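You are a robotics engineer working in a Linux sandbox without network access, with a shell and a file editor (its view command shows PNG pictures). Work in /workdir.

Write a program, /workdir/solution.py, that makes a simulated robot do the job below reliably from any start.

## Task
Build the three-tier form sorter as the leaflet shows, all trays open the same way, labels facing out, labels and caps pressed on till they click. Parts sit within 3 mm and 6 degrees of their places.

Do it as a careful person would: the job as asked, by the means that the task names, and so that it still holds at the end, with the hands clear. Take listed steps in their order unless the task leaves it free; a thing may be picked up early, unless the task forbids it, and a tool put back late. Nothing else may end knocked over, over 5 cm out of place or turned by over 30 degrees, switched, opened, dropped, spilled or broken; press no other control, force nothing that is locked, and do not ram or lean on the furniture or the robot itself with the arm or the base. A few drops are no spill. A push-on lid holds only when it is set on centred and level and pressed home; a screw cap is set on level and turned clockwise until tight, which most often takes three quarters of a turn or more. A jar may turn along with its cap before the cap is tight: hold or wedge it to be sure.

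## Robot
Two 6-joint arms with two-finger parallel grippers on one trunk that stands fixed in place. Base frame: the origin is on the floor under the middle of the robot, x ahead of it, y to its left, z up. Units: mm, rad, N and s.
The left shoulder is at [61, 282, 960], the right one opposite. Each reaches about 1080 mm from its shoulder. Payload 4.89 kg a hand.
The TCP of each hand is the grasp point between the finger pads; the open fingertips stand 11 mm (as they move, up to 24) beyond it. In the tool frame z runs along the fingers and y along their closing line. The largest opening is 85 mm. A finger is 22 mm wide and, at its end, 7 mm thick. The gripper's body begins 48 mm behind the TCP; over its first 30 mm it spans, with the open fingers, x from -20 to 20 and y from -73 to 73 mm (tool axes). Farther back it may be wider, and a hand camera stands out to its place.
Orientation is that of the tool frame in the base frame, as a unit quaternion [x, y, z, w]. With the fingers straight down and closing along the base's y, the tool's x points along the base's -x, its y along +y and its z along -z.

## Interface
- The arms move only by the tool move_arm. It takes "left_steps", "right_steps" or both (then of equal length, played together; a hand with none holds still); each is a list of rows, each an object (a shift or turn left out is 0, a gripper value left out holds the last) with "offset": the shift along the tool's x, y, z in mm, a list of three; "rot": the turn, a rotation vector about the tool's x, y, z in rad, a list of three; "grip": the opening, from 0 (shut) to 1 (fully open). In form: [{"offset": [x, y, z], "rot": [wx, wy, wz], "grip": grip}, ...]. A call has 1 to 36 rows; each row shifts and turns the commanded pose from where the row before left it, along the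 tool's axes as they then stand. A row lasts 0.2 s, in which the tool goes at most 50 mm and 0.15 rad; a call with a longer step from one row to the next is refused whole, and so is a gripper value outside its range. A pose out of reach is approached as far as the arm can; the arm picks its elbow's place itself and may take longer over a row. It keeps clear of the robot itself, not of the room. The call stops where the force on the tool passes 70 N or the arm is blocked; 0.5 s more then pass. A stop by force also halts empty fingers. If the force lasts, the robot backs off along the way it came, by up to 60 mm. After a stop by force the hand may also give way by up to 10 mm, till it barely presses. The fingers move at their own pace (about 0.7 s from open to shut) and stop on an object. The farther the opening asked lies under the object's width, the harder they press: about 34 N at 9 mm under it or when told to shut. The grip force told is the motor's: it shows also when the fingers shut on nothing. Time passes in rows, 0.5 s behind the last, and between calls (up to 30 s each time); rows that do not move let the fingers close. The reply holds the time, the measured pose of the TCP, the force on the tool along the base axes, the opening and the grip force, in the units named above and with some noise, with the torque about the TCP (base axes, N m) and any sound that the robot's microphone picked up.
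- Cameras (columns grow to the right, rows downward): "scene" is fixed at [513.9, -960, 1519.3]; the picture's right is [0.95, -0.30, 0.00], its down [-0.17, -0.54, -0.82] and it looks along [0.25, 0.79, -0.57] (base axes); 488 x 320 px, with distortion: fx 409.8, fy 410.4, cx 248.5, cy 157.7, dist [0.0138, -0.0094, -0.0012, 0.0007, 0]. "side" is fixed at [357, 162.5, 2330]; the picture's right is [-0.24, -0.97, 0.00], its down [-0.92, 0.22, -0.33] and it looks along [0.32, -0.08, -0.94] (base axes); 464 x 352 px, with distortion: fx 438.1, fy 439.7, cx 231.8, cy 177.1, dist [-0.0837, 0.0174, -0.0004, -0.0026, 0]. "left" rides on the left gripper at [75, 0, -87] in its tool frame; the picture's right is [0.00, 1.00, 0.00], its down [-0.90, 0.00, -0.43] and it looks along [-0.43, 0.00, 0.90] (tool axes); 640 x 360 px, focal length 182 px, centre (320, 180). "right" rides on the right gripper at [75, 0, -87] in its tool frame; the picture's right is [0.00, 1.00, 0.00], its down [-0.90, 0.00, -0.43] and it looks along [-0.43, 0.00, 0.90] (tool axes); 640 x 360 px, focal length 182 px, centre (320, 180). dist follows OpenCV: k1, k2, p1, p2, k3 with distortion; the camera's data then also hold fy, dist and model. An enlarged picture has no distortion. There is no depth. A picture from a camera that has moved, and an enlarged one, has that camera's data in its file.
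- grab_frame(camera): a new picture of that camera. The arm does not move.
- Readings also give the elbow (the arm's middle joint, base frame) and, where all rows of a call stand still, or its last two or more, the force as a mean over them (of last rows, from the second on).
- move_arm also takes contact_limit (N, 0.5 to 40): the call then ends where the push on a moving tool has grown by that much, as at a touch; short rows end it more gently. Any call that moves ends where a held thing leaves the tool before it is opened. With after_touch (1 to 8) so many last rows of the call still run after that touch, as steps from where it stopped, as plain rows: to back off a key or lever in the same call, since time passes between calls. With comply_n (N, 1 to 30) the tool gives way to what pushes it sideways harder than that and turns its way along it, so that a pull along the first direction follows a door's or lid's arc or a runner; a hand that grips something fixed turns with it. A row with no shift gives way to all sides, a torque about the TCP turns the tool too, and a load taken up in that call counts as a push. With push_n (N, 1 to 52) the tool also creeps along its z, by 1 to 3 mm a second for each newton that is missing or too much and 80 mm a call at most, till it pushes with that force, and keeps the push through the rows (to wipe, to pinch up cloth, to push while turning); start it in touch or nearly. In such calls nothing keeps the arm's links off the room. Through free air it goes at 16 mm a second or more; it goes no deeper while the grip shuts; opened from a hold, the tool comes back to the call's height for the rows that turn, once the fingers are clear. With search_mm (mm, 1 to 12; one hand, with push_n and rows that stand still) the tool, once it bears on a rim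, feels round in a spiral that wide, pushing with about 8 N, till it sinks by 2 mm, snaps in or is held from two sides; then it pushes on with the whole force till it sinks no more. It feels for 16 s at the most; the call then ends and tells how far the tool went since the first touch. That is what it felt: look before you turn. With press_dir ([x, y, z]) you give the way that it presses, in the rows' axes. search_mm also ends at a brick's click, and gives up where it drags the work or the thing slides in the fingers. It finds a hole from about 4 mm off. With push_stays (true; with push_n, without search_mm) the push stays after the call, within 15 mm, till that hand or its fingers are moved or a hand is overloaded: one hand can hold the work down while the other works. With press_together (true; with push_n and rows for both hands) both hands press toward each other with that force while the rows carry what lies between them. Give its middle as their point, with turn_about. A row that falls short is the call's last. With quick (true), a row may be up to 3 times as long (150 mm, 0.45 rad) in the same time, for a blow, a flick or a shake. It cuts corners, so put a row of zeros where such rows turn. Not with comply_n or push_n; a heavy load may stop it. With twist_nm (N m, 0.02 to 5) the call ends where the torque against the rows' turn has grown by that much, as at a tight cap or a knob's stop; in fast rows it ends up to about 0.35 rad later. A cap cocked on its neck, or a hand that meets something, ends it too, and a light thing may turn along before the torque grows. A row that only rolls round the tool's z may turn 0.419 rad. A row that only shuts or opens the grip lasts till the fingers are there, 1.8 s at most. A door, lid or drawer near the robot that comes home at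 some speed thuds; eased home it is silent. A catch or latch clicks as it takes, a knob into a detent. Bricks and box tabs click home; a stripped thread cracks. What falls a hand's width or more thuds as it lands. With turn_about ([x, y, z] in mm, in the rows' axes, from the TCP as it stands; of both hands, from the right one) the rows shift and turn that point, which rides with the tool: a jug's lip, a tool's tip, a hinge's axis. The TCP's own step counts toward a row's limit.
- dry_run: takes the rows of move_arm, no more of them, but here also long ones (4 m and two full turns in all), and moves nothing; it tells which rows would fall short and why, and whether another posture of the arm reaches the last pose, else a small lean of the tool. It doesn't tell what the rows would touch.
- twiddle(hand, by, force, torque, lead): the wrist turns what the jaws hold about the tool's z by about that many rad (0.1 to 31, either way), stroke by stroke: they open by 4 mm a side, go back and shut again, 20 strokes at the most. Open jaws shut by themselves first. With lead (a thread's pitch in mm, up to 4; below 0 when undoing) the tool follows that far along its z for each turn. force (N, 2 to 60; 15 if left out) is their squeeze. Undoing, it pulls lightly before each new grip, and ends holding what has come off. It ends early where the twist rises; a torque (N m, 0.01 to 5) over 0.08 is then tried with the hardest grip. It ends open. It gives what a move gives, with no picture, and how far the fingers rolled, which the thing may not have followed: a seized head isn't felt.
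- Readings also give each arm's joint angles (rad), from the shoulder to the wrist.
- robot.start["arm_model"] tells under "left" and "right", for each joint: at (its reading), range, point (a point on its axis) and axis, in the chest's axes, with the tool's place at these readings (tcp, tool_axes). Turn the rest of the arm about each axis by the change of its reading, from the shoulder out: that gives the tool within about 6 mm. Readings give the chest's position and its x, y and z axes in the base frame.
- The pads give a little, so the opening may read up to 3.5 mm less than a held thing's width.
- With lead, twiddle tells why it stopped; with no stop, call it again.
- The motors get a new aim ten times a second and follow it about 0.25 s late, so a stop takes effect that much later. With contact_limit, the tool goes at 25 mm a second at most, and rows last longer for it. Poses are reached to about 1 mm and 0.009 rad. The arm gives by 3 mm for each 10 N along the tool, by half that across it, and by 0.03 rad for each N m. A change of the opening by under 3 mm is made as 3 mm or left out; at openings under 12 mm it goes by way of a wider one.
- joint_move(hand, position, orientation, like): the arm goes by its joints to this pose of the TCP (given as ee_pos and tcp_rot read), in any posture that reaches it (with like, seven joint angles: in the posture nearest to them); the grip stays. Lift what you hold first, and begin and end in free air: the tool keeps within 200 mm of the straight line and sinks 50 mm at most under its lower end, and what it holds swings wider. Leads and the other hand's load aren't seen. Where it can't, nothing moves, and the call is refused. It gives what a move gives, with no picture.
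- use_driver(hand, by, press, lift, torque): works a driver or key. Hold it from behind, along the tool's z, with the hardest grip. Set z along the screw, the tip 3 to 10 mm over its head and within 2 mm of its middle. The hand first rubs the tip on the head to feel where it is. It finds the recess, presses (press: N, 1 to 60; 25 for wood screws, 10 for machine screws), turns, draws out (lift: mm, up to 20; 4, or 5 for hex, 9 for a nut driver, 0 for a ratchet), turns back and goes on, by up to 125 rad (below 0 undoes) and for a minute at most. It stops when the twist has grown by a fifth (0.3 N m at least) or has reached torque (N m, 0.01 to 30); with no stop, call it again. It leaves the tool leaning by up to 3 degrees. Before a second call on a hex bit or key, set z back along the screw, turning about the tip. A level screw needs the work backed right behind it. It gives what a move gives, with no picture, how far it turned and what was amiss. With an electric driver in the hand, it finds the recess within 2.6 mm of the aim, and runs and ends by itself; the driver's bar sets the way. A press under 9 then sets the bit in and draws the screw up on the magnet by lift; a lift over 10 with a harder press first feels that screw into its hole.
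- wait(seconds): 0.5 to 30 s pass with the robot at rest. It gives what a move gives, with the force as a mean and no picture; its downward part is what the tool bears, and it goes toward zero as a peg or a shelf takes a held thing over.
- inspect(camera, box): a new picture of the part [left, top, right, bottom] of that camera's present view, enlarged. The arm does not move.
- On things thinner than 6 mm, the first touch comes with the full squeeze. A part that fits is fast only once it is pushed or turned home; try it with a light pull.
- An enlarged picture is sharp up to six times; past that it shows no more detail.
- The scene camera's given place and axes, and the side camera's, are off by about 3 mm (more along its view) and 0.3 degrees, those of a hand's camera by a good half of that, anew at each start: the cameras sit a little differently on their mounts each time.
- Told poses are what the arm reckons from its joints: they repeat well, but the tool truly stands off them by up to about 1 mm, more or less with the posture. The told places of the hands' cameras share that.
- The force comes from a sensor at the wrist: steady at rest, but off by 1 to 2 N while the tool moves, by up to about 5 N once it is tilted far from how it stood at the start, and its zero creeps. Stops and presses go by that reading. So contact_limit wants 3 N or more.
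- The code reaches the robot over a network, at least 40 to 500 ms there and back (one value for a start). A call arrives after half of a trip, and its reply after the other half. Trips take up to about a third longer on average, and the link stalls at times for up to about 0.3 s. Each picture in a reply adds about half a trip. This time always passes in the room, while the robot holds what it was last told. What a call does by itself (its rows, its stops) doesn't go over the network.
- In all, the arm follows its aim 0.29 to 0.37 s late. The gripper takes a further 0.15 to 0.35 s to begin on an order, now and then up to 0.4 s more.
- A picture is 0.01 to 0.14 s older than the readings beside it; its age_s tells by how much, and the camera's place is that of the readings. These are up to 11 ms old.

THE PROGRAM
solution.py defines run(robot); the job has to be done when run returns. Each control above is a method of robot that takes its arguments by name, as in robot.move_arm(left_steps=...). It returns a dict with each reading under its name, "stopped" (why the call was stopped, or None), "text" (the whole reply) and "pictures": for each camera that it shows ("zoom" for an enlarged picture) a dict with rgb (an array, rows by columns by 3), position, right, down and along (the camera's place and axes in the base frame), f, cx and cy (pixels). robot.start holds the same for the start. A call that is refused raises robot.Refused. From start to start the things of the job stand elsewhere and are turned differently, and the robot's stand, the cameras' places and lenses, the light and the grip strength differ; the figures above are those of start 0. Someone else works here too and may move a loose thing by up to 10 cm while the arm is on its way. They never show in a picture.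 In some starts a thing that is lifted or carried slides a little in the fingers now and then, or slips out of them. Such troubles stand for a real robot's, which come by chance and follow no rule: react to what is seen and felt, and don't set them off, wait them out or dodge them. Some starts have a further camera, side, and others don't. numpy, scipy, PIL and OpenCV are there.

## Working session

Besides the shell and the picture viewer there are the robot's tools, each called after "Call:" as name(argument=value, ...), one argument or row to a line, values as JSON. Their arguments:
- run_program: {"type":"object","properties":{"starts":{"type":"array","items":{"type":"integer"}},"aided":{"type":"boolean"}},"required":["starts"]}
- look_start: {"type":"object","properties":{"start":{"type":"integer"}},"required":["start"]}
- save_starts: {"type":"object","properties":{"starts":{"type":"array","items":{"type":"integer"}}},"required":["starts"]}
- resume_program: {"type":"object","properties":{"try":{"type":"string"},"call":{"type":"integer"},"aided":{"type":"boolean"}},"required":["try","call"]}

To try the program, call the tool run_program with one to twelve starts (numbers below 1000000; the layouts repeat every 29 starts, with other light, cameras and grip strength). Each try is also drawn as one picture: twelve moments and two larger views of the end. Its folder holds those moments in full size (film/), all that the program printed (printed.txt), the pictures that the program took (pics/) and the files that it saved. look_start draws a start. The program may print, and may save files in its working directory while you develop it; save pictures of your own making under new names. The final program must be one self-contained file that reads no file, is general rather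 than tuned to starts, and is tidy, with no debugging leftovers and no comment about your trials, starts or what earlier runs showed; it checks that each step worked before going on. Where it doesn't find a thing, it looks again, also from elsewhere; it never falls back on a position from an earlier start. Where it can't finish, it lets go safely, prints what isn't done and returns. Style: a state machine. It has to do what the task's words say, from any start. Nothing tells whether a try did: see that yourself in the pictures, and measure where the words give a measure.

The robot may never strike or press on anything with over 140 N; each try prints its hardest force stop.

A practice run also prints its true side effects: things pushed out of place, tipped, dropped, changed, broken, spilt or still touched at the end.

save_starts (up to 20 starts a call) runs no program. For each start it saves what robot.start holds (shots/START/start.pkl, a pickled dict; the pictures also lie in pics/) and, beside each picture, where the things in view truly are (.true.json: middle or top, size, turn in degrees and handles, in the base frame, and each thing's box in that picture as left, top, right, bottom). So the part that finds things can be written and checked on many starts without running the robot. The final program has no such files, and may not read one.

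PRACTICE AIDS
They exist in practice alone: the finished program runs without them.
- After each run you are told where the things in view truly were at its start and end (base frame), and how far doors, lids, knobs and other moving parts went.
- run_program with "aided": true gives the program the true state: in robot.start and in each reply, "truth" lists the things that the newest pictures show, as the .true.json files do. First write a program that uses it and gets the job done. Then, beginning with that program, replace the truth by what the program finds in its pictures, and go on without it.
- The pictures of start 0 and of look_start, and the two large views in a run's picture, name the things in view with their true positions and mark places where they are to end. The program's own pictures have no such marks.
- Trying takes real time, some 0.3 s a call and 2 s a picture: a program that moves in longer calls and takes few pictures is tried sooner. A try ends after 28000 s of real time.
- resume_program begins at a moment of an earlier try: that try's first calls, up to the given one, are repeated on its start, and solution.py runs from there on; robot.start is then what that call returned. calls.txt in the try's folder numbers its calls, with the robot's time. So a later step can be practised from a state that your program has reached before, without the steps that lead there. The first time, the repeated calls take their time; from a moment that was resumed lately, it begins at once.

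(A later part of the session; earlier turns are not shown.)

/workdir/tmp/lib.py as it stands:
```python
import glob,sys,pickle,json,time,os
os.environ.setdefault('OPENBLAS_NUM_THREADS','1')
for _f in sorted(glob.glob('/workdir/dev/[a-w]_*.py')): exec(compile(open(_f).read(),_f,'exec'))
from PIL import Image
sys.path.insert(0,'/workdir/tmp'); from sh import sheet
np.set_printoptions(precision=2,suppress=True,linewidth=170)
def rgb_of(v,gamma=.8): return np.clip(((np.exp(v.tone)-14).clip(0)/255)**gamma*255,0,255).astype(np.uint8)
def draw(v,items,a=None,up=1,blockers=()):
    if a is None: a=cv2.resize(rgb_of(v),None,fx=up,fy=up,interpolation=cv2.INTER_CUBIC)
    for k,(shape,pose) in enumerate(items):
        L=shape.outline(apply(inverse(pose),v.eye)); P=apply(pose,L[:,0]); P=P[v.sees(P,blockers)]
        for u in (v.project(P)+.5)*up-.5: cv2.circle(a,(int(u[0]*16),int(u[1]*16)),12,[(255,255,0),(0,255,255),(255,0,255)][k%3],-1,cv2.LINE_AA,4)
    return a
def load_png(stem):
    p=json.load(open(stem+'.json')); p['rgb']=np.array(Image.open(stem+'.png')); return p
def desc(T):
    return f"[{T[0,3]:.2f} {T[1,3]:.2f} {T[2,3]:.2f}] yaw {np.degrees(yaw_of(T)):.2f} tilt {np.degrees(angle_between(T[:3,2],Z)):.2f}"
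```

```bash
cd /workdir && cat dev/j_eyes.py
```

```text
# ----------------------------------------------------------------- looking

OVERVIEWS = [((620, 230, 1050), 0.35), ((540, 190, 1130), 0.5), ((680, 260, 1100), 0.25)]
PARKING = (420, 300, 1070)
PATCHES = {"label": (9, 330, 2600), "cap": (11, 130, 1000), "tray": (20, 6000, 200000)}
SEARCH_SPOTS = [(0, 0, 0), (-190, 0, 0), (190, 0, 0)] + [
    (x, side * y, 0) for x in (-105, 105) for y in (170, 360, 520) for side in (-1, 1)]


class Eyes:
    """Takes the hands' cameras to where they are needed and keeps the bench up to date."""

    def __init__(self, bench, arms, planner):
        self.bench, self.arms, self.planner = bench, arms, planner
        self.duds = []

    def view(self, arm, point=None, radius=0.0):
        picture = arm.picture(point, radius)
        hands = [(hand_shape(round(min(each.opening + 0.8, 85))), each.pose) for each in self.arms]
        return View(picture, told_camera(picture) @ arm.trim, hands)

    def bring(self, arm, pose, opening=None):
        """Takes an arm to a pose by a free way."""
        if opening is not None and abs(opening - arm.opening) < 3:
            opening = None
        arm.travel(self.planner.route(arm, pose, opening), opening)

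    def park(self, arm):
        """Takes an arm out of the way; a load keeps its lean."""
        place = np.array(PARKING) * (1, arm.kinematics.side, 1)
        if np.linalg.norm(arm.pose[:3, 3] - place) > 20:
            roll = arm.kinematics.solve(arm.pose)[0][0, 5]
            upright = turn(Z * np.clip(roll, -1.5, 1.5) * -arm.kinematics.side) @ DOWN
            self.bring(arm, frame(place, upright) if arm.load is None
                       else frame(place + (190, 0, -60), arm.pose[:3, :3]))

    def look_from(self, point, distance, merit, *without):
        """Brings the handier camera to bear on a point; gives the arm, or None."""
        bodies = self.bench.solids(*without) + self.bench.backdrop
        for arm in sorted(self.arms, key=lambda each: -each.kinematics.side * point[1]):
            if arm.load is None:
                if self.planner.other(arm).load is None:
                    self.park(self.planner.other(arm))
                pose = self.planner.vantage(arm, point, distance, merit, bodies)
                if pose is not None:
                    self.bring(arm, pose)
                    return arm
        return None

    def overview(self, attempt):
        """Takes each free hand high over the table's front; gives these arms."""
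        place, pitch = OVERVIEWS[attempt % len(OVERVIEWS)]
        for arm in sorted(self.arms, key=lambda each: each.load is None):
            if arm.load is None:
                self.bring(arm, frame(np.array(place) * (1, arm.kinematics.side, 1), turn(-Y * pitch) @ DOWN), 85)
            else:
                self.park(arm)
        return [arm for arm in self.arms if arm.load is None]

    def review(self, attempt):
        """Makes sure where the tower and the trays on the racks stand."""
        bench = self.bench
        views = [self.view(arm) for arm in self.overview(attempt)]
        for tray in bench.trays[bench.trays.index(bench.top_tray()):]:
            if tray.pose is None or (tray.stray and tray.seat is None):
                continue
            pose = self.refit(tray, views, (3, 3, 0.5, 0, 0, 0.02), 0.55)
            if pose is None:
                pose = find_tray(tray, views, tray.pose[2, 3])
            if tray.seat is None:
                tray.pose, tray.sure = pose, pose is not None
            elif pose is not None:
                bench.move_tower(pose)

    def survey(self, attempt):
        """Finds the table, the trays, the racks with what they hold, and the loose parts."""
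        bench = self.bench
        for arm in self.overview(attempt):
            arm.calibrate()
        views = [self.view(arm) for arm in self.arms]
        bench.table = find_table(views, TABLE_HEIGHT)
        bench.ground = [(Shape([[(0, 750), (-1200, 0), (-40, 0)]], pitch=5000), bench.table)]
        bench.backdrop = find_backdrop(views, bench.table, 385)
        for part in bench.parts:
            part.lose()
        for tray, level in zip(bench.trays, TABLE_HEIGHT + np.array([0, BOARD_TOP, BOARD_TOP])):
            tray.pose, tray.sure = find_tray(tray, views, level), True
            if tray.pose is None:
                raise Setback(f"the {tray.name} is not seen")
            tray.homes["rack"] = tray.pose
        for side in (-1, 1):
            views += self.survey_rack(side, attempt)
        self.sight(views)
        keep('survey', part='', views=views, bodies=bench.solids(), pose=None)

    def survey_rack(self, side, attempt):
        bench, views = self.bench, []
        along, across = bench.table[:3, 0], bench.table[:3, 1]
        base = bench.trays[0].pose[:3, 3]
        middle = base + side * 410 * across + 30 * Z
        for lean in (-0.45, 0.3):
            wanted = unit(Z + lean * along - side * 0.2 * (1 + attempt) * across)
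            arm = self.look_from(middle, 280, lambda way: 6 * way @ wanted)
            if arm is not None:
                views += [self.view(arm, middle + step * along, 95) for step in (-80, 80)]
        views += [self.view(arm)] if arm is not None else []
        guess = find_rack(views, bench.table, base, side)
        if guess is None:
            raise Setback("a rack is not seen")
        rack = fit(rack_shape(side), guess, views, (4, 4, 0.3, 0, 0, 0.02), bench.solids()).pose
        bench.ground.append((rack_shape(side), rack))
        stock = [(bench.risers, frame((x, 0, RAIL_TOP + 20)), 2) for x in RAIL_RISERS]
        stock += [(bench.caps, frame((x, 0, RAIL_TOP + 7)), 2) for x in RAIL_CAPS]
        stock += [([bench.divider], flat_frame(0, -HOLDER_Y, BOARD_TOP + 20, np.pi / 2), 15)] * (side < 0)
        for parts, slot, play in stock:
            part = next((each for each in parts if each.pose is None), None)
            if part is not None:
                found = fit(part.shape, rack @ slot, views, (play, 2, 0.5, 0, 0, 0), bench.solids(), rack[:3, :3])
                note("stock", part.name, found.pose, found.share, found.count, self.painted(part, found.pose, views))
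                if found.share > 0.45 and self.painted(part, found.pose, views) > 0.6:
                    part.pose, part.sure, part.homes["rack"] = found.pose, True, found.pose
        return views

    def painted(self, part, pose, views):
        """The share of a part's visible bulk that shows its colour."""
        if part.colour == "pale":
            return 1.0
        points = apply(pose, part.shape.points * (0.8, 0.8, 0) + 4 * Z if part in self.bench.trays
                       else 0.75 * part.shape.points)
        shown = [view.shows(part.colour, points[view.sees(points, self.bench.solids(part))]) for view in views]
        return float(np.concatenate(shown).mean()) if sum(map(len, shown)) > 5 else 0.0

    def sightings(self, part, views):
        """Places where the views show a patch like the part that no known thing accounts for."""
        bench = self.bench
        known = [apply(other.pose, other.shape.points) for other in bench.things()
                 if other.sure and (other.colour == part.colour or other is bench.divider)]
        shape, pose = bench.backdrop[1]
        known.append(apply(pose, shape.points[shape.points[:, 0] < 0] * (0, 1, 0.95) + (0, 0, 14)))
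        points = []
        for view in views:
            for uv in view.blobs(part.colour, TABLE_HEIGHT + 12, *PATCHES[part.name.split()[-1]], known):
                ray = view.rays(uv)
                point = bench.surface(view.eye, ray)
                if point is not None and point[2] > TABLE_HEIGHT - 2:
                    point = point + ray * 9 / min(ray[2], -0.3)
                    if self.worth_a_look(part, point):
                        points.append(point)
        places, points = [], np.reshape(points, (-1, 3))
        while len(points):
            near = np.linalg.norm(points[:, None] - points, axis=2) < 1.1 * part.shape.size
            group = near[near.sum(1).argmax()]
            places.append((int(group.sum()), points[group].mean(0)))
            points = points[~group]
        return places

    def worth_a_look(self, part, point):
        """Whether a point is open from above, and neither a like part's place nor tried before."""
        bench = self.bench
        taken = [other.pose[:3, 3] for other in bench.things(part) if other.name == part.name]
        return (clearance(point[None, None], 0.0, bench.backdrop, 1.0)[0] > -12
                and all(np.linalg.norm(point - other) > 14 for other in self.duds + taken)
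                and (part in bench.trays or bench.levels(point[None], part)[0] < point[2] + 35))

    def sight(self, views):
        """Gives rough places to those labels and caps that have none."""
        bench = self.bench
        for parts in [[label] for label in bench.labels] + [bench.caps]:
            missing = [part for part in parts if part.pose is None]
            for count, point in self.sightings(missing[0], views) if missing else ():
                note("sighting", parts[0].name, count, point)
                if missing and count >= 2 and self.worth_a_look(missing[0], point):
                    missing.pop(0).pose = frame(point)

    def leads(self, part, spot, views, least):
        """Points round a spot at which the views may show the part, the likeliest first."""
        bench, points = self.bench, []
        if part.colour != "pale":
            points += [point for _, point in self.sightings(part, views)]
        spots = open_spots(bench.solids(), spot, 135, round(3 * grain(part.shape.size)))
        spots = spots[~bench.by_colour(part, spots) & (clearance(spots[:, None], 0.0, bench.backdrop) > 20)]
        if len(spots) and len(views) > 1:
            found = spot_by_edges(part, spots, views, bench.solids())
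            note("by edges", *[x for merit, pose in found[:3] for x in (merit, pose[:3, 3])])
            points += [pose[:3, 3] for merit, pose in found[:3] if merit > least]
        return points

    def search(self, part, attempt):
        """Looks for a part, first where it was last seen and then ever farther from there."""
        bench, tower = self.bench, self.bench.trays[0].pose
        start = apply(bench.table, (250, -250, 0)) if part.last_seen is None else part.last_seen
        spots = [start] + sorted(apply(tower, SEARCH_SPOTS), key=lambda spot: np.linalg.norm(spot - start))
        self.duds = []
        for spot in np.array(spots):
            spot[2] = max(bench.levels(spot[None])[0], TABLE_HEIGHT) + 8
            outward = unit((spot - tower[:3, 3] - X) * (1, 1, 0))
            views = []
            for side in (-1, 1):
                wanted = unit(Z + 0.45 * turn(Z * side * (1.0 + 0.4 * (attempt % 3))) @ outward)
                arm = self.look_from(spot, 280, lambda way: 6 * way @ wanted)
                if arm is not None:
                    views.append(self.view(arm, spot, 110 + part.shape.size))
            keep("search", part=part.name, views=views, bodies=bench.solids(), pose=None, spot=spot)
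            if self.at_home(part, views):
                return
            for point in self.leads(part, spot, views, 1.7 - 0.3 * attempt):
                if self.worth_a_look(part, point):
                    part.pose = frame(point)
                    self.examine(part)
                    if part.sure:
                        return

    def at_home(self, part, views):
        """Whether the views show the part in a hole or a slot that takes it; its pose is then set."""
        for home in part.homes.values():
            spread = (6, 6, 2, 0, 0, 0) if part.shape.round else (3, 14, 2, 0, 0.02, 0.02)
            found = fit(part.shape, home, views, spread, self.bench.solids(part), home[:3, :3])
            note("at home", part.name, found.pose[:3, 3] - home[:3, 3], found.share, found.count)
            if found.share > 0.56 and found.count > 120 and self.painted(part, found.pose, views) > 0.6:
                part.pose, part.sure, part.doubtful = found.pose, True, False
                return True
        return False

    def examine(self, part):
        """Looks at a sighted part from several sides, till it is clear how it lies or that it isn't there."""
        bench, views, guess = self.bench, [], None
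        point, size = part.pose[:3, 3].copy(), max(part.shape.size, 32)

        def merit(way):
            apart = min([angle_between(way, view.eye - point) for view in views] + [0.9])
            sideways = 0.0 if guess is None else abs(way @ guess.pose[:3, 2])
            return 2 * apart + sideways - 2 * abs(angle_between(way, Z) - 0.62)

        for _ in range(5):
            arm = self.look_from(point, 145 + 1.25 * size, merit, part)
            if arm is None:
                break
            views.append(self.view(arm, point, size + 30))
            if len(views) >= 3:
                if self.at_home(part, views):
                    return
                guess = self.recognise(part, views)
                if guess is None or not part.doubtful:
                    break
        keep("examine", part=part.name, point=point, views=views, bodies=bench.solids(part), pose=part.pose)
        if guess is None:
            self.duds.append(point)
            part.lose()
        self.sight(views)
        for other in bench.things(part):
            if not other.sure and np.linalg.norm(other.pose[:3, 3] - point) < 50:
                self.recognise(other, views)
                other.sure = other.sure and not other.doubtful

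    def recognise(self, part, views):
        """Takes the pose that the views show for a sighted part; gives the Guess, or None."""
        bench, point, size = self.bench, part.pose[:3, 3], part.shape.size
        bodies = bench.solids(part)
        spots = open_spots(bodies, point, size + 25, round(3 * grain(size)))
        guess = identify(part, point, spots, views, bodies, bench.by_colour(part, point[None])[0])
        if guess is None or guess.merit < 1.5:
            note("unrecognised", part.name, point, guess and guess.merit)
            part.sure = False
            return None
        pose, part.doubtful = bench.settled(part, guess.pose), guess.margin < 0.12
        if part in bench.labels:
            facing = label_facing(part, pose, views, bodies)
            pose, part.doubtful = (pose, True) if facing is None else (facing, False)
        elif part in bench.caps:
            part.doubtful |= np.abs(pose[2, :3]).max() < 0.9999 and not part.laid_out
        part.pose, part.sure = pose, True
        note("recognised", part.name, part.pose, guess.merit, guess.margin, guess.flat, part.doubtful)
        return guess

    def refit(self, part, views, spread, least=0.35):
        """Fits a part where it is thought to be; gives the pose, or None if it isn't there."""
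        found = fit(part.shape, part.pose, views, spread, self.bench.solids(part))
        painted = self.painted(part, found.pose, views)
        note("refit", part.name, found.pose[:3, 3] - part.pose[:3, 3], rotvec(found.pose[:3, :3] @ part.pose[:3, :3].T), found.share, found.count, painted)
        keep("refit", part=part.name, views=views, prior=part.pose, pose=found.pose, bodies=self.bench.solids(part))
        return found.pose if found.share > least and found.count > 12 and painted > 0.4 else None

    def close_view(self, arm, part, margin=15):
        """What a hand sees of a part that it holds or stands over."""
        return self.view(arm, None if part.shape.size > 50 else part.pose[:3, 3], part.shape.size + margin)

    def line_up(self, arm, support, from_aside):
        """Looks at the arm's load near its seat, and gives the pose of the tray that takes it."""
        part, spread = arm.load, (4, 4, 1, 0.004, 0.004, 0.02)
        whole = self.view(arm)
        if part in self.bench.trays:
            corners = sorted(apply(support.pose, [(x, y, TRAY_HEIGHT) for x, y in HOLES]),
                             key=lambda corner: -np.linalg.norm(corner - part.pose[:3, 3]))
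            views, close = [whole] + [self.view(arm, corner, 60) for corner in corners[:2]], [whole]
        else:
            close = [self.view(arm, part.pose[:3, 3] - Z * (0.4 * part.kind.entry + 5), part.shape.size + 16)]
            views = [whole, *close]
        found = self.refit(support, views, spread, 0.45)
        if found is None:
            raise Setback(f"the {support.name} is not where it was")
        aside = self.side_views(arm) if from_aside else []
        seen = self.refit(support, aside, spread, 0.45) if aside else None
        for view in aside if seen is not None else ():
            view.move(found @ inverse(seen) @ view.camera)
            close.append(view)
        self.in_hand(arm, close)
        return found

    def side_views(self, arm):
        """What the other hand sees of this arm's load and of what lies under it."""
        part, along = arm.load, self.bench.table[:3, 0]
        across = -arm.kinematics.side * self.bench.table[:3, 1]
        tray = part in self.bench.trays
        point = part.pose[:3, 3] + (90 * across - 15 * Z) * tray
        wanted = unit(across + 0.8 * Z - 0.3 * along)
        helper = self.look_from(point, 240, lambda way: 5 * way @ wanted, part)
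        if helper is None:
            return []
        if tray:
            return [self.view(helper, point - 30 * across + step * along, 85) for step in (-55, 55)]
        return [self.view(helper), self.view(helper, point, part.shape.size + 25)]

    def in_hand(self, arm, views):
        """Brings the hold on the arm's load up to date; it may have turned or slid down in the fingers."""
        part, bodies = arm.load, self.bench.solids(arm.load)
        pose, pads = arm.pose @ inverse(arm.hold), apply(arm.pose, (0, 0, finger_tip(arm.opening) - 8))
        down = (arm.pose - raised(arm.pose, 1.0))[:3, 3]
        play, droop = (1.0, 0.03) if part in self.bench.trays else (0.3, 0.01)

        def fitted(slide, shift, angle):
            return fit(part.shape, shifted(pose, slide * down), views, (shift, play, shift, droop, angle, 0.01),
                       bodies, arm.pose[:3, :3], pads)

        close = fitted(0, 1.2, 0.01 if part in self.bench.labels else 0.04)
        slides = np.arange(0, min(part.shape.size, 36), 6)
        wide = [fitted(slide, 4.5, 0.2) for slide in slides]
        gains = [found.share - close.share - 0.14 - 0.002 * slide for found, slide in zip(wide, slides)]
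        found = wide[np.argmax(gains)] if max(gains) > 0 else close
        D = inverse(arm.pose) @ found.pose @ arm.hold
        note("in hand", part.name, D[:3, 3], rotvec(D[:3, :3]), close.share, max(w.share for w in wide), found.count, np.array([w.share * 100 for w in wide]).round())
        keep("hand", part=part.name, views=views, prior=pose, pose=found.pose, bodies=[], tool=arm.pose, opening=arm.opening)
        if found.share < 0.36:
            raise Setback(f"the {part.name} is not seen in the hand")
        part.pose, arm.hold = found.pose, inverse(found.pose) @ arm.pose
```

```bash
cd /workdir && cat dev/k_work.py
```

```text
# ------------------------------------------------------- the state machine

HOVER = 45.0
MOST_SETBACKS, MOST_MOVES, MOST_LOOKS, MOST_SEARCHES = 12, 14, 30, 3
NUDGES = [(0, 0, 0), (0, 0, 0), (1.3, 0, 0), (-1.3, 0, 0), (0, 1.5, 0), (0, -1.5, 0)]
CLICK_FORCES, SEATING_FORCES = (18, 30, 42, 52, 52), (15,)


class Builder:
    """Works through the leaflet. Each state is a method that returns the next state."""

    def __init__(self, robot):
        self.robot = robot
        self.bench = Bench()
        self.arms = [Arm(robot, hand) for hand in HANDS]
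        self.planner = Planner(self.bench, self.arms)
        self.eyes = Eyes(self.bench, self.arms, self.planner)
        self.todo = list(self.bench.steps)
        self.count = collections.Counter()
        self.part = self.move = self.origin = self.place = None
        self.felt_home = False

    def run(self, state):
        while state is not None:
            checkpoint(self, state)
            try:
                state = state()
            except (Setback, self.robot.Refused) as setback:
                print(f"Setback: {setback}")
                note("SETBACK", setback)
                self.count["setbacks"] += 1
                state = self.recover if self.count["setbacks"] <= MOST_SETBACKS else self.give_up

    def survey(self):
        self.eyes.survey(self.count["setbacks"])
        self.bench.trays[0].seat = np.eye(4)
        self.count.clear()
        return self.choose

    def choose(self):
        """Picks the part for the next step, a stray one first, and what is to be done with it."""
        if not self.todo:
            return self.finish
        if self.count["moves"] > MOST_MOVES or self.count["looks"] > MOST_LOOKS:
            return self.give_up
        bench, step = self.bench, self.todo[0]
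        goal = bench.goal(step)
        loose = sorted((part for part in step.choices if part.seat is None), key=lambda part: not part.stray)
        known = [part for part in loose if part.pose is not None]
        for part in loose:
            part.homes["seat"] = goal
            if part.pose is None and (not known or (part.stray and not self.count["searches"])):
                self.part = part
                return self.search if self.count["searches"] < MOST_SEARCHES else self.give_up
        aside = goal[:3, 3] + 4 * (goal[1, 3] - bench.trays[0].pose[1, 3]) * Y
        for self.part in sorted(known, key=lambda part: (not part.stray, np.linalg.norm(part.pose[:3, 3] - aside))):
            state = self.next_for(self.part, goal)
            if state is not None:
                return state
        for part in known:
            part.sure = False
        raise Setback(f"no way is found to take the {step.name}")

    def next_for(self, part, goal):
        """The state that brings this part nearer to its goal, or None."""
        planner = self.planner
        if not part.sure:
            return self.examine
        if not part.doubtful and self.in_seat(part, goal):
            self.felt_home = False
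            return self.press
        move = None if part.doubtful else planner.plan(part, goal) or planner.plan(part, goal, 4.0)
        if move is None or move.risk > 4:
            for other in self.bench.things():
                if not other.sure and gap_between(other.pose, part.pose)[0] < 50 + other.shape.size:
                    self.part = other
                    return self.examine
            if move is None or not part.laid_out:
                rough = planner.fishing(part)
                if move is None or (rough is not None and rough.risk < move.risk - 2.5):
                    move = rough
        if move is None or (move.risk > 7.5 and self.count["moves"] > 2):
            if self.count["drags"] < 4 and planner.dragging(part) is not None:
                return self.drag
        if move is None:
            return None
        note("move", self.todo[0].name, move.arm.hand, move.risk, move.width, move.final, move.pick, move.place)
        self.move, self.count["tries"] = move, 0
        self.count["moves"] += 1
        return self.fetch

    def in_seat(self, part, goal):
        """Whether the part is in its seat, or on its way down into it."""
        offsets = part.offsets(goal)
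        return (np.abs(offsets[:, :2]).max() < 4.5
                and -4.5 < offsets[:, 2].min() and offsets[:, 2].max() < max(part.kind.entry - 2, 7))

    def search(self):
        self.eyes.search(self.part, self.count["searches"])
        if not self.part.sure:
            self.part.stray = self.part in self.bench.trays
            self.count["searches"] += 1
        return self.choose

    def examine(self):
        self.count["looks"] += 1
        self.eyes.examine(self.part)
        return self.choose

    def drag(self):
        """Draws a part that no hold can reach a little way out of its corner."""
        part = self.part
        arm, tool, way = self.planner.dragging(part)
        self.count["drags"] += 1
        note("drag", arm.hand, tool, way)
        if self.touch(arm, tool, 7):
            arm.push(5, 10, 24 * way)
        part.sure = False
        arm.rise(HOVER)
        return self.choose

    def fetch(self):
        """Looks at the part once more from right over it, grips it and lifts it."""
        part, move, arm = self.part, self.move, self.move.arm
        rough = move.place is None
        spare = self.planner.spare(move.pick, move.width, self.bench.obstacles(part), 24)
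        opening = min(move.width + max(spare, move.spare), 85)
        part.last_seen = part.pose[:3, 3]
        self.eyes.park(self.planner.other(arm))
        self.eyes.bring(arm, raised(move.pick, HOVER), opening)
        views = [self.eyes.close_view(arm, part)]
        spin = 0.0 if part.shape.round and abs(part.pose[2, 2]) > 0.99 else min(3 / part.shape.size, 0.1)
        found = self.eyes.refit(part, views, (3, 3, 0.4, 0.005, 0.005, spin), 0.45)
        if found is None and not (part.doubtful and self.eyes.painted(part, part.pose, views) > 0.7):
            part.sure = False
            raise Setback(f"the {part.name} is not where it was")
        found = part.pose if found is None else found
        pick, part.pose, self.origin = found @ inverse(part.pose) @ move.pick, found, found
        arm.go(raised(pick, 22))
        met = arm.feel(pick, 8) and gap_between(arm.pose, pick)[0] > 1.5
        miss = inverse(pick) @ arm.pose
        if not met:
            arm.grip(0)
        note("gripped", met, miss[:3, 3], rotvec(miss[:3, :3]), arm.opening, arm.force)
        if met or arm.opening < 1.5 or abs(arm.opening + 0.5 - move.width) > (7 if rough else 2.4):
            self.planner.misses.append(move.pick)
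            part.sure = False
            arm.grip(opening)
            arm.go(raised(pick, HOVER))
            raise Setback(f"the {part.name} was not gripped as meant")
        arm.load, arm.hold = part, move.hold @ frame(miss[:3, 3] * (1, 0, 1), turn(Y * rotvec(miss[:3, :3])))
        part.stray, part.clicked = True, False
        arm.rise(HOVER)
        if rough:
            return self.hand_over if part is self.bench.divider else self.lay_out
        return self.carry

    def hand_over(self):
        """Passes the part to the other hand, which takes it as its seat needs."""
        part, giver = self.part, self.move.arm
        pose, move = self.planner.meeting(giver, self.bench.goal(self.todo[0]))
        taker = move.arm
        self.eyes.bring(giver, pose)
        self.eyes.bring(taker, move.pick @ frame(-90 * Z), move.width + move.spare)
        self.eyes.in_hand(giver, [self.eyes.close_view(giver, part)])
        pick = part.pose @ move.hold
        taker.go(pick @ frame(-30 * Z))
        met = taker.feel(pick, 6)
        if not met:
            taker.grip(0)
        note("taken", met, taker.opening, taker.force, giver.force)
        if met or abs(taker.opening - move.width) > 2:
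            taker.grip(move.width + move.spare)
            taker.go(pick @ frame(-90 * Z))
            raise Setback(f"the {part.name} was not taken over")
        giver.load, taker.load, taker.hold, self.move = None, part, move.hold, move
        giver.grip(giver.opening + 12)
        giver.go(giver.pose @ frame(-90 * Z))
        return self.carry

    def carry(self):
        """Brings the part high over its place and looks how it sits in the fingers."""
        part, move, arm = self.part, self.move, self.move.arm
        self.eyes.park(self.planner.other(arm))
        self.place = self.planner.placing(arm, [self.bench.goal(self.todo[0]) if move.final else move.place])
        if self.place is None:
            return self.lay_out
        self.eyes.bring(arm, shifted(self.place, Z * min(part.kind.entry + 40, HEADROOM)) @ arm.hold)
        self.eyes.in_hand(arm, [self.eyes.close_view(arm, part, 22)])
        if self.planner.gaps(arm, (self.place @ arm.hold)[None], hand_balls(round(arm.opening)))[0] < -2.5:
            return self.lay_out
        return self.line_up if move.final else self.set_down

    def line_up(self):
        """Finds the seat with the camera that sees the part. A tray hides it, so it is held aside."""
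        part, arm, support = self.part, self.move.arm, self.todo[0].support
        tray = part in self.bench.trays
        aside = unit((part.pose - arm.pose)[:3, 3] @ part.pose[:3, 1] * part.pose[:3, 1]) * 70 + 24 * Z
        over = shifted(self.place, Z * (part.kind.entry + 12) + aside * tray)
        arm.go(over @ arm.hold)
        found = self.eyes.line_up(arm, support, self.count["tries"] == 1)
        self.place = found @ inverse(support.pose) @ self.place
        self.bench.move_tower(found)
        for height in (36, 14) if tray else ():
            arm.go(shifted(self.place, Z * (part.kind.entry + height)) @ arm.hold)
        return self.insert

    def insert(self):
        """Lowers the part into its seat and lets go. Where it bears on the rim, it is lifted again."""
        part, arm, entry = self.part, self.move.arm, self.part.kind.entry
        nudge = self.place[:3, :3] @ NUDGES[self.count["tries"] % len(NUDGES)]
        tool = shifted(self.place, nudge) @ arm.hold

        def height():
            return arm.pose[2, 3] - tool[2, 3]

        arm.clicked = False
        touched = arm.feel(shifted(tool, Z * (entry + 3)), 6)
        note("over", arm.pose[:3, 3] - tool[:3, 3], rotvec(arm.pose[:3, :3] @ tool[:3, :3].T), arm.force)
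        touched = touched or arm.feel(shifted(tool, -8 * Z), 5)
        note("down", touched, arm.pose[:3, 3] - tool[:3, 3], rotvec(arm.pose[:3, :3] @ tool[:3, :3].T), arm.force)
        if touched and part.shape.round and 3.5 < height() < entry + 2:
            arm.push(10, 3, search_mm=3)
            note("searched", arm.pose[:3, 3] - tool[:3, 3], arm.force)
        if not arm.clicked and not (touched and height() < entry - 2.5):
            arm.rise(entry + 25 - height())
            raise Setback(f"the {part.name} does not go in")
        part.clicked, self.felt_home = arm.clicked, abs(height()) < 2.5
        self.let_go(arm)
        part.pose = self.place
        return self.check

    def lay_out(self):
        """Takes the load to where it can be let go: into the open, or a large part back where it came from."""
        part, arm = self.part, self.move.arm
        self.place = None
        if part.shape.size > 50:
            self.place = self.planner.placing(arm, [part.homes.get("rack", self.origin)])
        if self.place is None:
            self.place = self.planner.laying(arm)
        if self.place is None:
            raise Setback(f"no room is found for the {part.name}")
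        self.move = self.move._replace(place=None, final=False)
        self.eyes.bring(arm, shifted(self.place, Z * HOVER) @ arm.hold)
        return self.set_down

    def set_down(self):
        """Lowers the part till it bears, and lets go."""
        part, arm = self.part, self.move.arm
        tool, rough = self.place @ arm.hold, self.move.place is None
        touched = not rough and arm.feel(shifted(tool, 4 * Z), 6)
        touched = touched or arm.feel(shifted(tool, -12 * Z), 4)
        note("laid", touched, arm.pose[:3, 3] - tool[:3, 3], rotvec(arm.pose[:3, :3] @ tool[:3, :3].T), arm.force)
        exact = not rough and gap_between(arm.pose, tool)[0] < 3
        self.let_go(arm)
        part.laid_out, part.last_seen = True, part.pose[:3, 3]
        if exact:
            part.pose = self.place
        part.sure = exact and not part.shape.round
        return self.choose

    def let_go(self, arm):
        part, arm.load = arm.load, None
        arm.grip(arm.opening + self.planner.spare(arm.pose, arm.opening, self.bench.obstacles(part), 16))
        arm.go(raised(arm.pose, HOVER))

    def check(self):
        """Looks whether the part sits in its seat."""
        part, goal = self.part, self.bench.goal(self.todo[0])
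        arm = min(self.arms, key=lambda each: gap_between(each.pose, goal)[0])
        found = self.eyes.refit(part, [self.eyes.close_view(arm, part)], (1.5, 1.5, 2.5, 0.03, 0.03, 0.02))
        part.pose = part.pose if found is None else found
        if not part.clicked and (found is None or not self.in_seat(part, goal)):
            part.sure = False
            raise Setback(f"the {part.name} is not seen in its seat")
        if part in self.bench.labels + self.bench.caps:
            return self.tick if part.clicked else self.press
        return self.tick if self.felt_home and part.offsets(goal)[:, 2].max() < 4.5 else self.press

    def touch(self, arm, tool, deeper):
        """Lowers the shut fingertips to a pose and a little deeper; tells whether they met something."""
        self.eyes.park(self.planner.other(arm))
        self.eyes.bring(arm, shifted(tool, 30 * Z), 0)
        arm.grip(0)
        arm.clicked = False
        return arm.feel(shifted(tool, -deeper * Z), 4)

    def press(self):
        """Presses the part home with the shut fingertips: a label or a cap ever harder, till it clicks."""
        part, goal = self.part, self.bench.goal(self.todo[0])
        clicks = part in self.bench.labels + self.bench.caps
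        self.count["moves"] += 1
        if self.count["moves"] > MOST_MOVES + 3:
            return self.give_up
        corners = [(x, y, 0) for x, y in HOLES] if part in self.bench.trays else [(0, 0, 0)]
        corner = max(corners, key=lambda each: apply(part.pose, each)[2])
        top = apply(goal, corner) + Z * part.shape.most[2]
        found = self.planner.pressing(top, self.bench.obstacles(part))
        if found is None:
            raise Setback(f"no way is found to press the {part.name}")
        arm, tool = found
        touched = self.touch(arm, tool, 5)
        note("touch", arm.hand, touched, arm.pose[:3, 3] - tool[:3, 3], arm.force)
        for force in CLICK_FORCES if clicks else SEATING_FORCES:
            if touched and not arm.clicked and not part.clicked:
                stopped = arm.push(force, 5)
                note("pushed", force, arm.pose[:3, 3] - tool[:3, 3], arm.force, arm.clicked, stopped)
        self.felt_home = touched and arm.pose[2, 3] - tool[2, 3] < 2.5
        arm.go(shifted(tool, HOVER * Z))
        part.clicked |= arm.clicked
        if not clicks:
            part.pose = goal
            return self.check
        if not part.clicked:
            part.sure = False
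            raise Setback(f"the {part.name} does not click")
        return self.tick

    def tick(self):
        step = self.todo.pop(0)
        self.part.pose, self.part.seat = self.bench.goal(step), step.seat
        self.count.clear()
        self.eyes.duds = []
        print(f"Done: {step.name}")
        return self.choose

    def recover(self):
        """Takes stock after a setback and goes on from how things stand."""
        if self.bench.trays[0].seat is None:
            return self.survey
        for arm in self.arms:
            if arm.load is not None:
                arm.grip(0)
                if arm.opening < 1.5:
                    part, arm.load = arm.load, None
                    print(f"The {part.name} has slipped out of the {arm.hand} hand")
                    part.last_seen, part.laid_out, self.count["searches"] = part.pose[:3, 3], False, 0
                    part.lose()
                    arm.rise(80)
            if np.linalg.norm(arm.force) > 12:
                arm.rise(30)
        self.count["tries"] += 1
        if self.move is None or self.move.arm.load is None:
            self.eyes.review(self.count["setbacks"] - 1)
            return self.choose
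        if self.count["tries"] == 2:
            self.eyes.review(self.count["setbacks"] - 1)
        if self.move.place is None:
            return self.hand_over if self.part is self.bench.divider and self.count["tries"] < 3 else self.lay_out
        return self.carry if self.count["tries"] < len(NUDGES) else self.lay_out

    def finish(self):
        for arm in self.arms:
            self.eyes.park(arm)
        print("The sorter is built.")

    def give_up(self):
        """Puts down what is held, takes the hands away and tells what is left to do."""
        holding = self.move is not None and self.move.arm.load is not None
        actions = [lambda: self.lay_out()()] if holding else []
        for action in actions + [functools.partial(self.eyes.park, arm) for arm in self.arms]:
            try:
                action()
            except (Setback, self.robot.Refused) as setback:
                print(f"Setback: {setback}")
        print("Not done:", ", ".join(step.name for step in self.todo) or "the hands are not clear")
```

```bash
cd /workdir && cat tmp/ck.py tmp/lg.sh tmp/kv.py tmp/hs.py tmp/sub.py; ls runs/022_start26 | grep -E "^k0(4[6-9]|5[5-7]|66)"; tmp/lg.sh 022_start26 465 512 220
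```

```text
exec(open('/workdir/tmp/kv.py').read().split("if __name__")[0])
_z=open('/workdir/dev/z_dev.py').read()
exec(_z[_z.index('def _fmt'):_z.index('def note')]); exec(_z[_z.index('def _dump'):_z.index('def checkpoint')]); exec(_z[_z.index('def restore'):_z.index('def inject')])
def note(*a): print('   #',*map(_fmt,a))
class FR:
    Refused=KeyError
def ck(run,call=None):
    fs=sorted(glob.glob(f'/workdir/runs/{run}/c*.pkl'))
    f=fs[-1] if call is None else [x for x in fs if int(x[-8:-4])<=call][-1]
    b,s=restore(FR(),f); print(f,s.__name__); return b
#!/bin/bash
# lg.sh run from to
awk -v a=$2 -v b=$3 '$1>=a && $1<=b' /workdir/runs/$1/log.txt | grep -v "force on the tool changed by" | sed -e 's/ cpu=[0-9]*//' -e 's/; the commanded pose.*//' -e 's/  */ /g' | cut -c1-${4:-190}
exec(open('/workdir/tmp/fake.py').read())
def note(*a): pass
def keep(*a,**k): pass
def _shape(b):
    s=Shape.__new__(Shape); s.__dict__.update(b[0]); return (s,b[1])
def kload(f):
    k=pickle.load(open(f,'rb'))
    k['views']=[View(dict(v,rgb=cv2.imdecode(v['jpg'],1)),v['camera'],[_shape(b) for b in v['blockers']]) for v in k['views']]
    k['bodies']=[_shape(b) for b in k['bodies']]; return k
def shape_of(name):
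    return {'label':LABEL_SHAPE,'cap':CAP_SHAPE,'riser':RISER_SHAPE,'divider':DIVIDER_SHAPE,'tray':TOP_TRAY if 'red' in name else PLAIN_TRAY}[name.split()[-1]]
def kims(f,crop=False):
    k=kload(f); out=[]
    for v in k['views']:
        a=draw(v,[(shape_of(k['part']),k['pose'])] if k['pose'] is not None else [],blockers=k['bodies'])
        cv2.putText(a,f.split('/')[-2][4:]+' '+os.path.basename(f)[:-4],(135 if crop else 3,14),0,.5,(255,255,255),1)
        out.append(a[:,130:510] if crop else a)
    return out
if __name__=='__main__':
    a=sys.argv[1:]; crop=a[0]=='-c'; a=a[crop:]
    sheet([i for f in a for i in kims(f,crop)],'tmp/a.png',5 if crop else 3,320 if crop else 533)
import re,glob,sys,numpy as np,collections
np.set_printoptions(precision=3,suppress=True,linewidth=200)
D=collections.defaultdict(list)
for f in sorted(glob.glob(f'/workdir/runs/{sys.argv[1]}_start*/log.txt')):
    for l in open(f):
        m=re.match(r'\s*(\d+) in hand (.*?) \[(.*?)\] \[(.*?)\] (.*)',l)
        if m:
            v=np.array((m[3]+' '+m[4]+' '+m[5]).split()[:9],float); k=m[2].split()[-1]; D[k].append(v)
            if np.abs(v[:3]).max()>2.5 or abs(v[4])>.09 or v[7]>v[6]+.1 or v[6]<.4: print(f.split('/')[-2][4:],l.strip())
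for k,v in D.items(): v=np.array(v); print(k,len(v),'med',np.median(v,0),'mad',1.5*np.median(abs(v-np.median(v,0)),0)[:7])
def sub(f,*pairs):
    s=open(f).read()
    for a,b in zip(pairs[::2],pairs[1::2]):
        assert s.count(a)==1,(f,a,s.count(a))
        s=s.replace(a,b)
    open(f,'w').write(s)
k0466_refit.pkl
k0477_refit.pkl
k0482_search.pkl
k0488_examine.pkl
k0490_refit.pkl
k0496_hand.pkl
k0554_search.pkl
k0562_examine.pkl
k0564_refit.pkl
k0570_hand.pkl
k0575_examine.pkl
k0579_search.pkl
k0666_hand.pkl
 466 refit cap [0.2 0.3 -0.0] [-0.0 -0.001 -0.0] 0.68 67 0.97
 469 gripped False [-0.2 0.2 -0.7] [-0.003 -0.005 0.001] 18.00 [0.0 -0.3 0.5]
 470 == carry t=803
 471 reply {'stopped': 'stopped in row 5 (left hand): the held thing left the tool
 471 SETBACK the left arm fell short: stopped in row 5 (left hand): the held thing left the tool
 471 == recover t=804
 477 refit red tray [-0.4 -0.3 -0.5] [0.0 -0.0 0.002] 0.72 735 1.00
 477 == choose t=813
 477 == search t=813
 482 at home cap [4.7 1.7 -0.7] 0.31 134
 482 at home cap [0.0 0.0 0.0] 0.00 0
 488 at home cap [0.3 -3.2 -1.1] 0.19 188
 488 at home cap [0.0 0.0 0.0] 0.00 0
 488 recognised cap <911.6 394.5 760.0 x[ 0.46 -0.89 -0.01] z[-0.01 0.01 -1. ]> 2.29 2.29 False False
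 488 == choose t=831
 488 plan cap 3.52 10.60 inf 2.27
 488 move rear left cap on the red tray left 3.52 18.00 False <896.1 395.0 778.2 x[-0.83 0.04 -0.55] z[ 0.55 -0.02 -0.83]> <670.5 186.2 749.0 x[-0. -0. -1.] z[-0.85 -0.52 0. ]>
 488 == fetch t=831
 490 refit cap [-0.1 0.1 -0.2] [-0.001 0.0 0.0] 0.53 99 1.00
 493 gripped False [0.1 -0.0 0.4] [-0.001 -0.007 -0.004] 17.70 [0.6 0.3 0.7]
 494 == carry t=843
 496 in hand cap [-12.3 0.2 11.1] [-0.0 0.3 -0.0] 0.34 0.59 103 [54.0 55.0 59.0]
 496 == set_down t=847
 498 laid True [0.0 0.1 -10.6] [-0.006 -0.001 0.002] [1.8 1.0 1.0]
 500 == choose t=853
 500 == examine t=853
 501 == choose t=856
 501 == search t=856
 505 at home cap [0.0 0.0 0.0] 0.00 0
 505 at home cap [0.0 0.0 0.0] 0.00 0
 512 at home cap [0.0 0.0 0.0] 0.00 0
 512 at home cap [0.0 0.0 0.0] 0.00 0
 512 recognised cap <679.4 192.1 749.0 x[-0. -0. -1.] z[ 0.87 0.5 -0. ]> 2.40 0.39 True False
 512 == choose t=880
 512 plan cap 3.92 2.21 6.12 2.55
 512 move rear left cap on the red tray left 3.92 18.00 True <691.7 199.1 767.5 x[-0.48 -0.28 0.83] z[-0.72 -0.41 -0.56]> <919.1 147.0 935.0 x[ 1. -0.02 0. ] z[0. 0. 1.]>
 512 == fetch t=880
```

```bash
cd /workdir && python3 tmp/kv.py runs/022_start26/k0488_examine.pkl runs/022_start26/k0490_refit.pkl runs/022_start26/k0496_hand.pkl runs/022_start26/k0562_examine.pkl runs/022_start26/k0570_hand.pkl; cat tmp/fake.py
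```

```text
exec(open('/workdir/tmp/lib.py').read())
class FakeRobot:
    def __init__(s,n): s.start=pickle.load(open(f'/workdir/shots/{n}/start.pkl','rb'))
def truth(n):
    T={}
    for f in glob.glob(f'/workdir/shots/{n}/pics/*.true.json'):
        for t in json.load(open(f))['things']: T[(t['name'],tuple(t['centre']))]=t
    return list(T.values())
def why(pl,p,pose=None):
    b=pl.bench; k=p.kind; B=b.obstacles(p); pose=p.pose if pose is None else pose
    tools=((pose@k.turns)[:,None]@k.holds).reshape(-1,4,4); W=np.tile(np.rint(k.widths),len(k.turns))
    h=pl.hand_costs(tools,W,B,SPARE); h0=pl.hand_costs(tools,W,b.ground[:1],SPARE); print('   hand ok',np.isfinite(h).sum(),'table only',np.isfinite(h0).sum(),'in table frame',(inverse(b.table)@pose)[:3,3].round())
    for a in pl.arms:
        q,room=a.kinematics.solve(tools); ok=np.isfinite(h0)&(room>.04)
        print('   ',a.hand,'reach',ok.sum(),'and hand',(ok&np.isfinite(h)).sum())
        for j,(sh,P) in enumerate(B):
            if ok.any():
                n1=(clearance(*a.link_balls(q[ok]),[(sh,P)],30.)<=0).sum(); n2=(~np.isfinite(pl.hand_costs(tools[ok],W[ok],[(sh,P)],SPARE))).sum()
                if n1 or n2: print('      body',j,apply(P,sh.middle).round(),round(sh.size),'links',n1,'hand',n2)
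def why2(pl,p,goal):
    b=pl.bench; k=p.kind; B=b.obstacles(p)
    c,t=pl.hold_costs(k,p.pose,k.holds,k.widths,B); ok=np.isfinite(c); print('   first',ok.sum(1))
    C=np.array([pl.hold_costs(k,s,k.holds,k.widths,B)[0] for s in pl.stages(p)]); L=pl.hold_costs(k,goal,k.holds,k.widths,B)[0]
    print('   last',np.isfinite(L).sum(1),'stage&first',np.isfinite(C+c).any((1,2)).reshape(3,-1,12).sum(2).tolist(),'stage&last',np.isfinite(C+L).any((1,2)).reshape(3,-1,12).sum(2).tolist())
```

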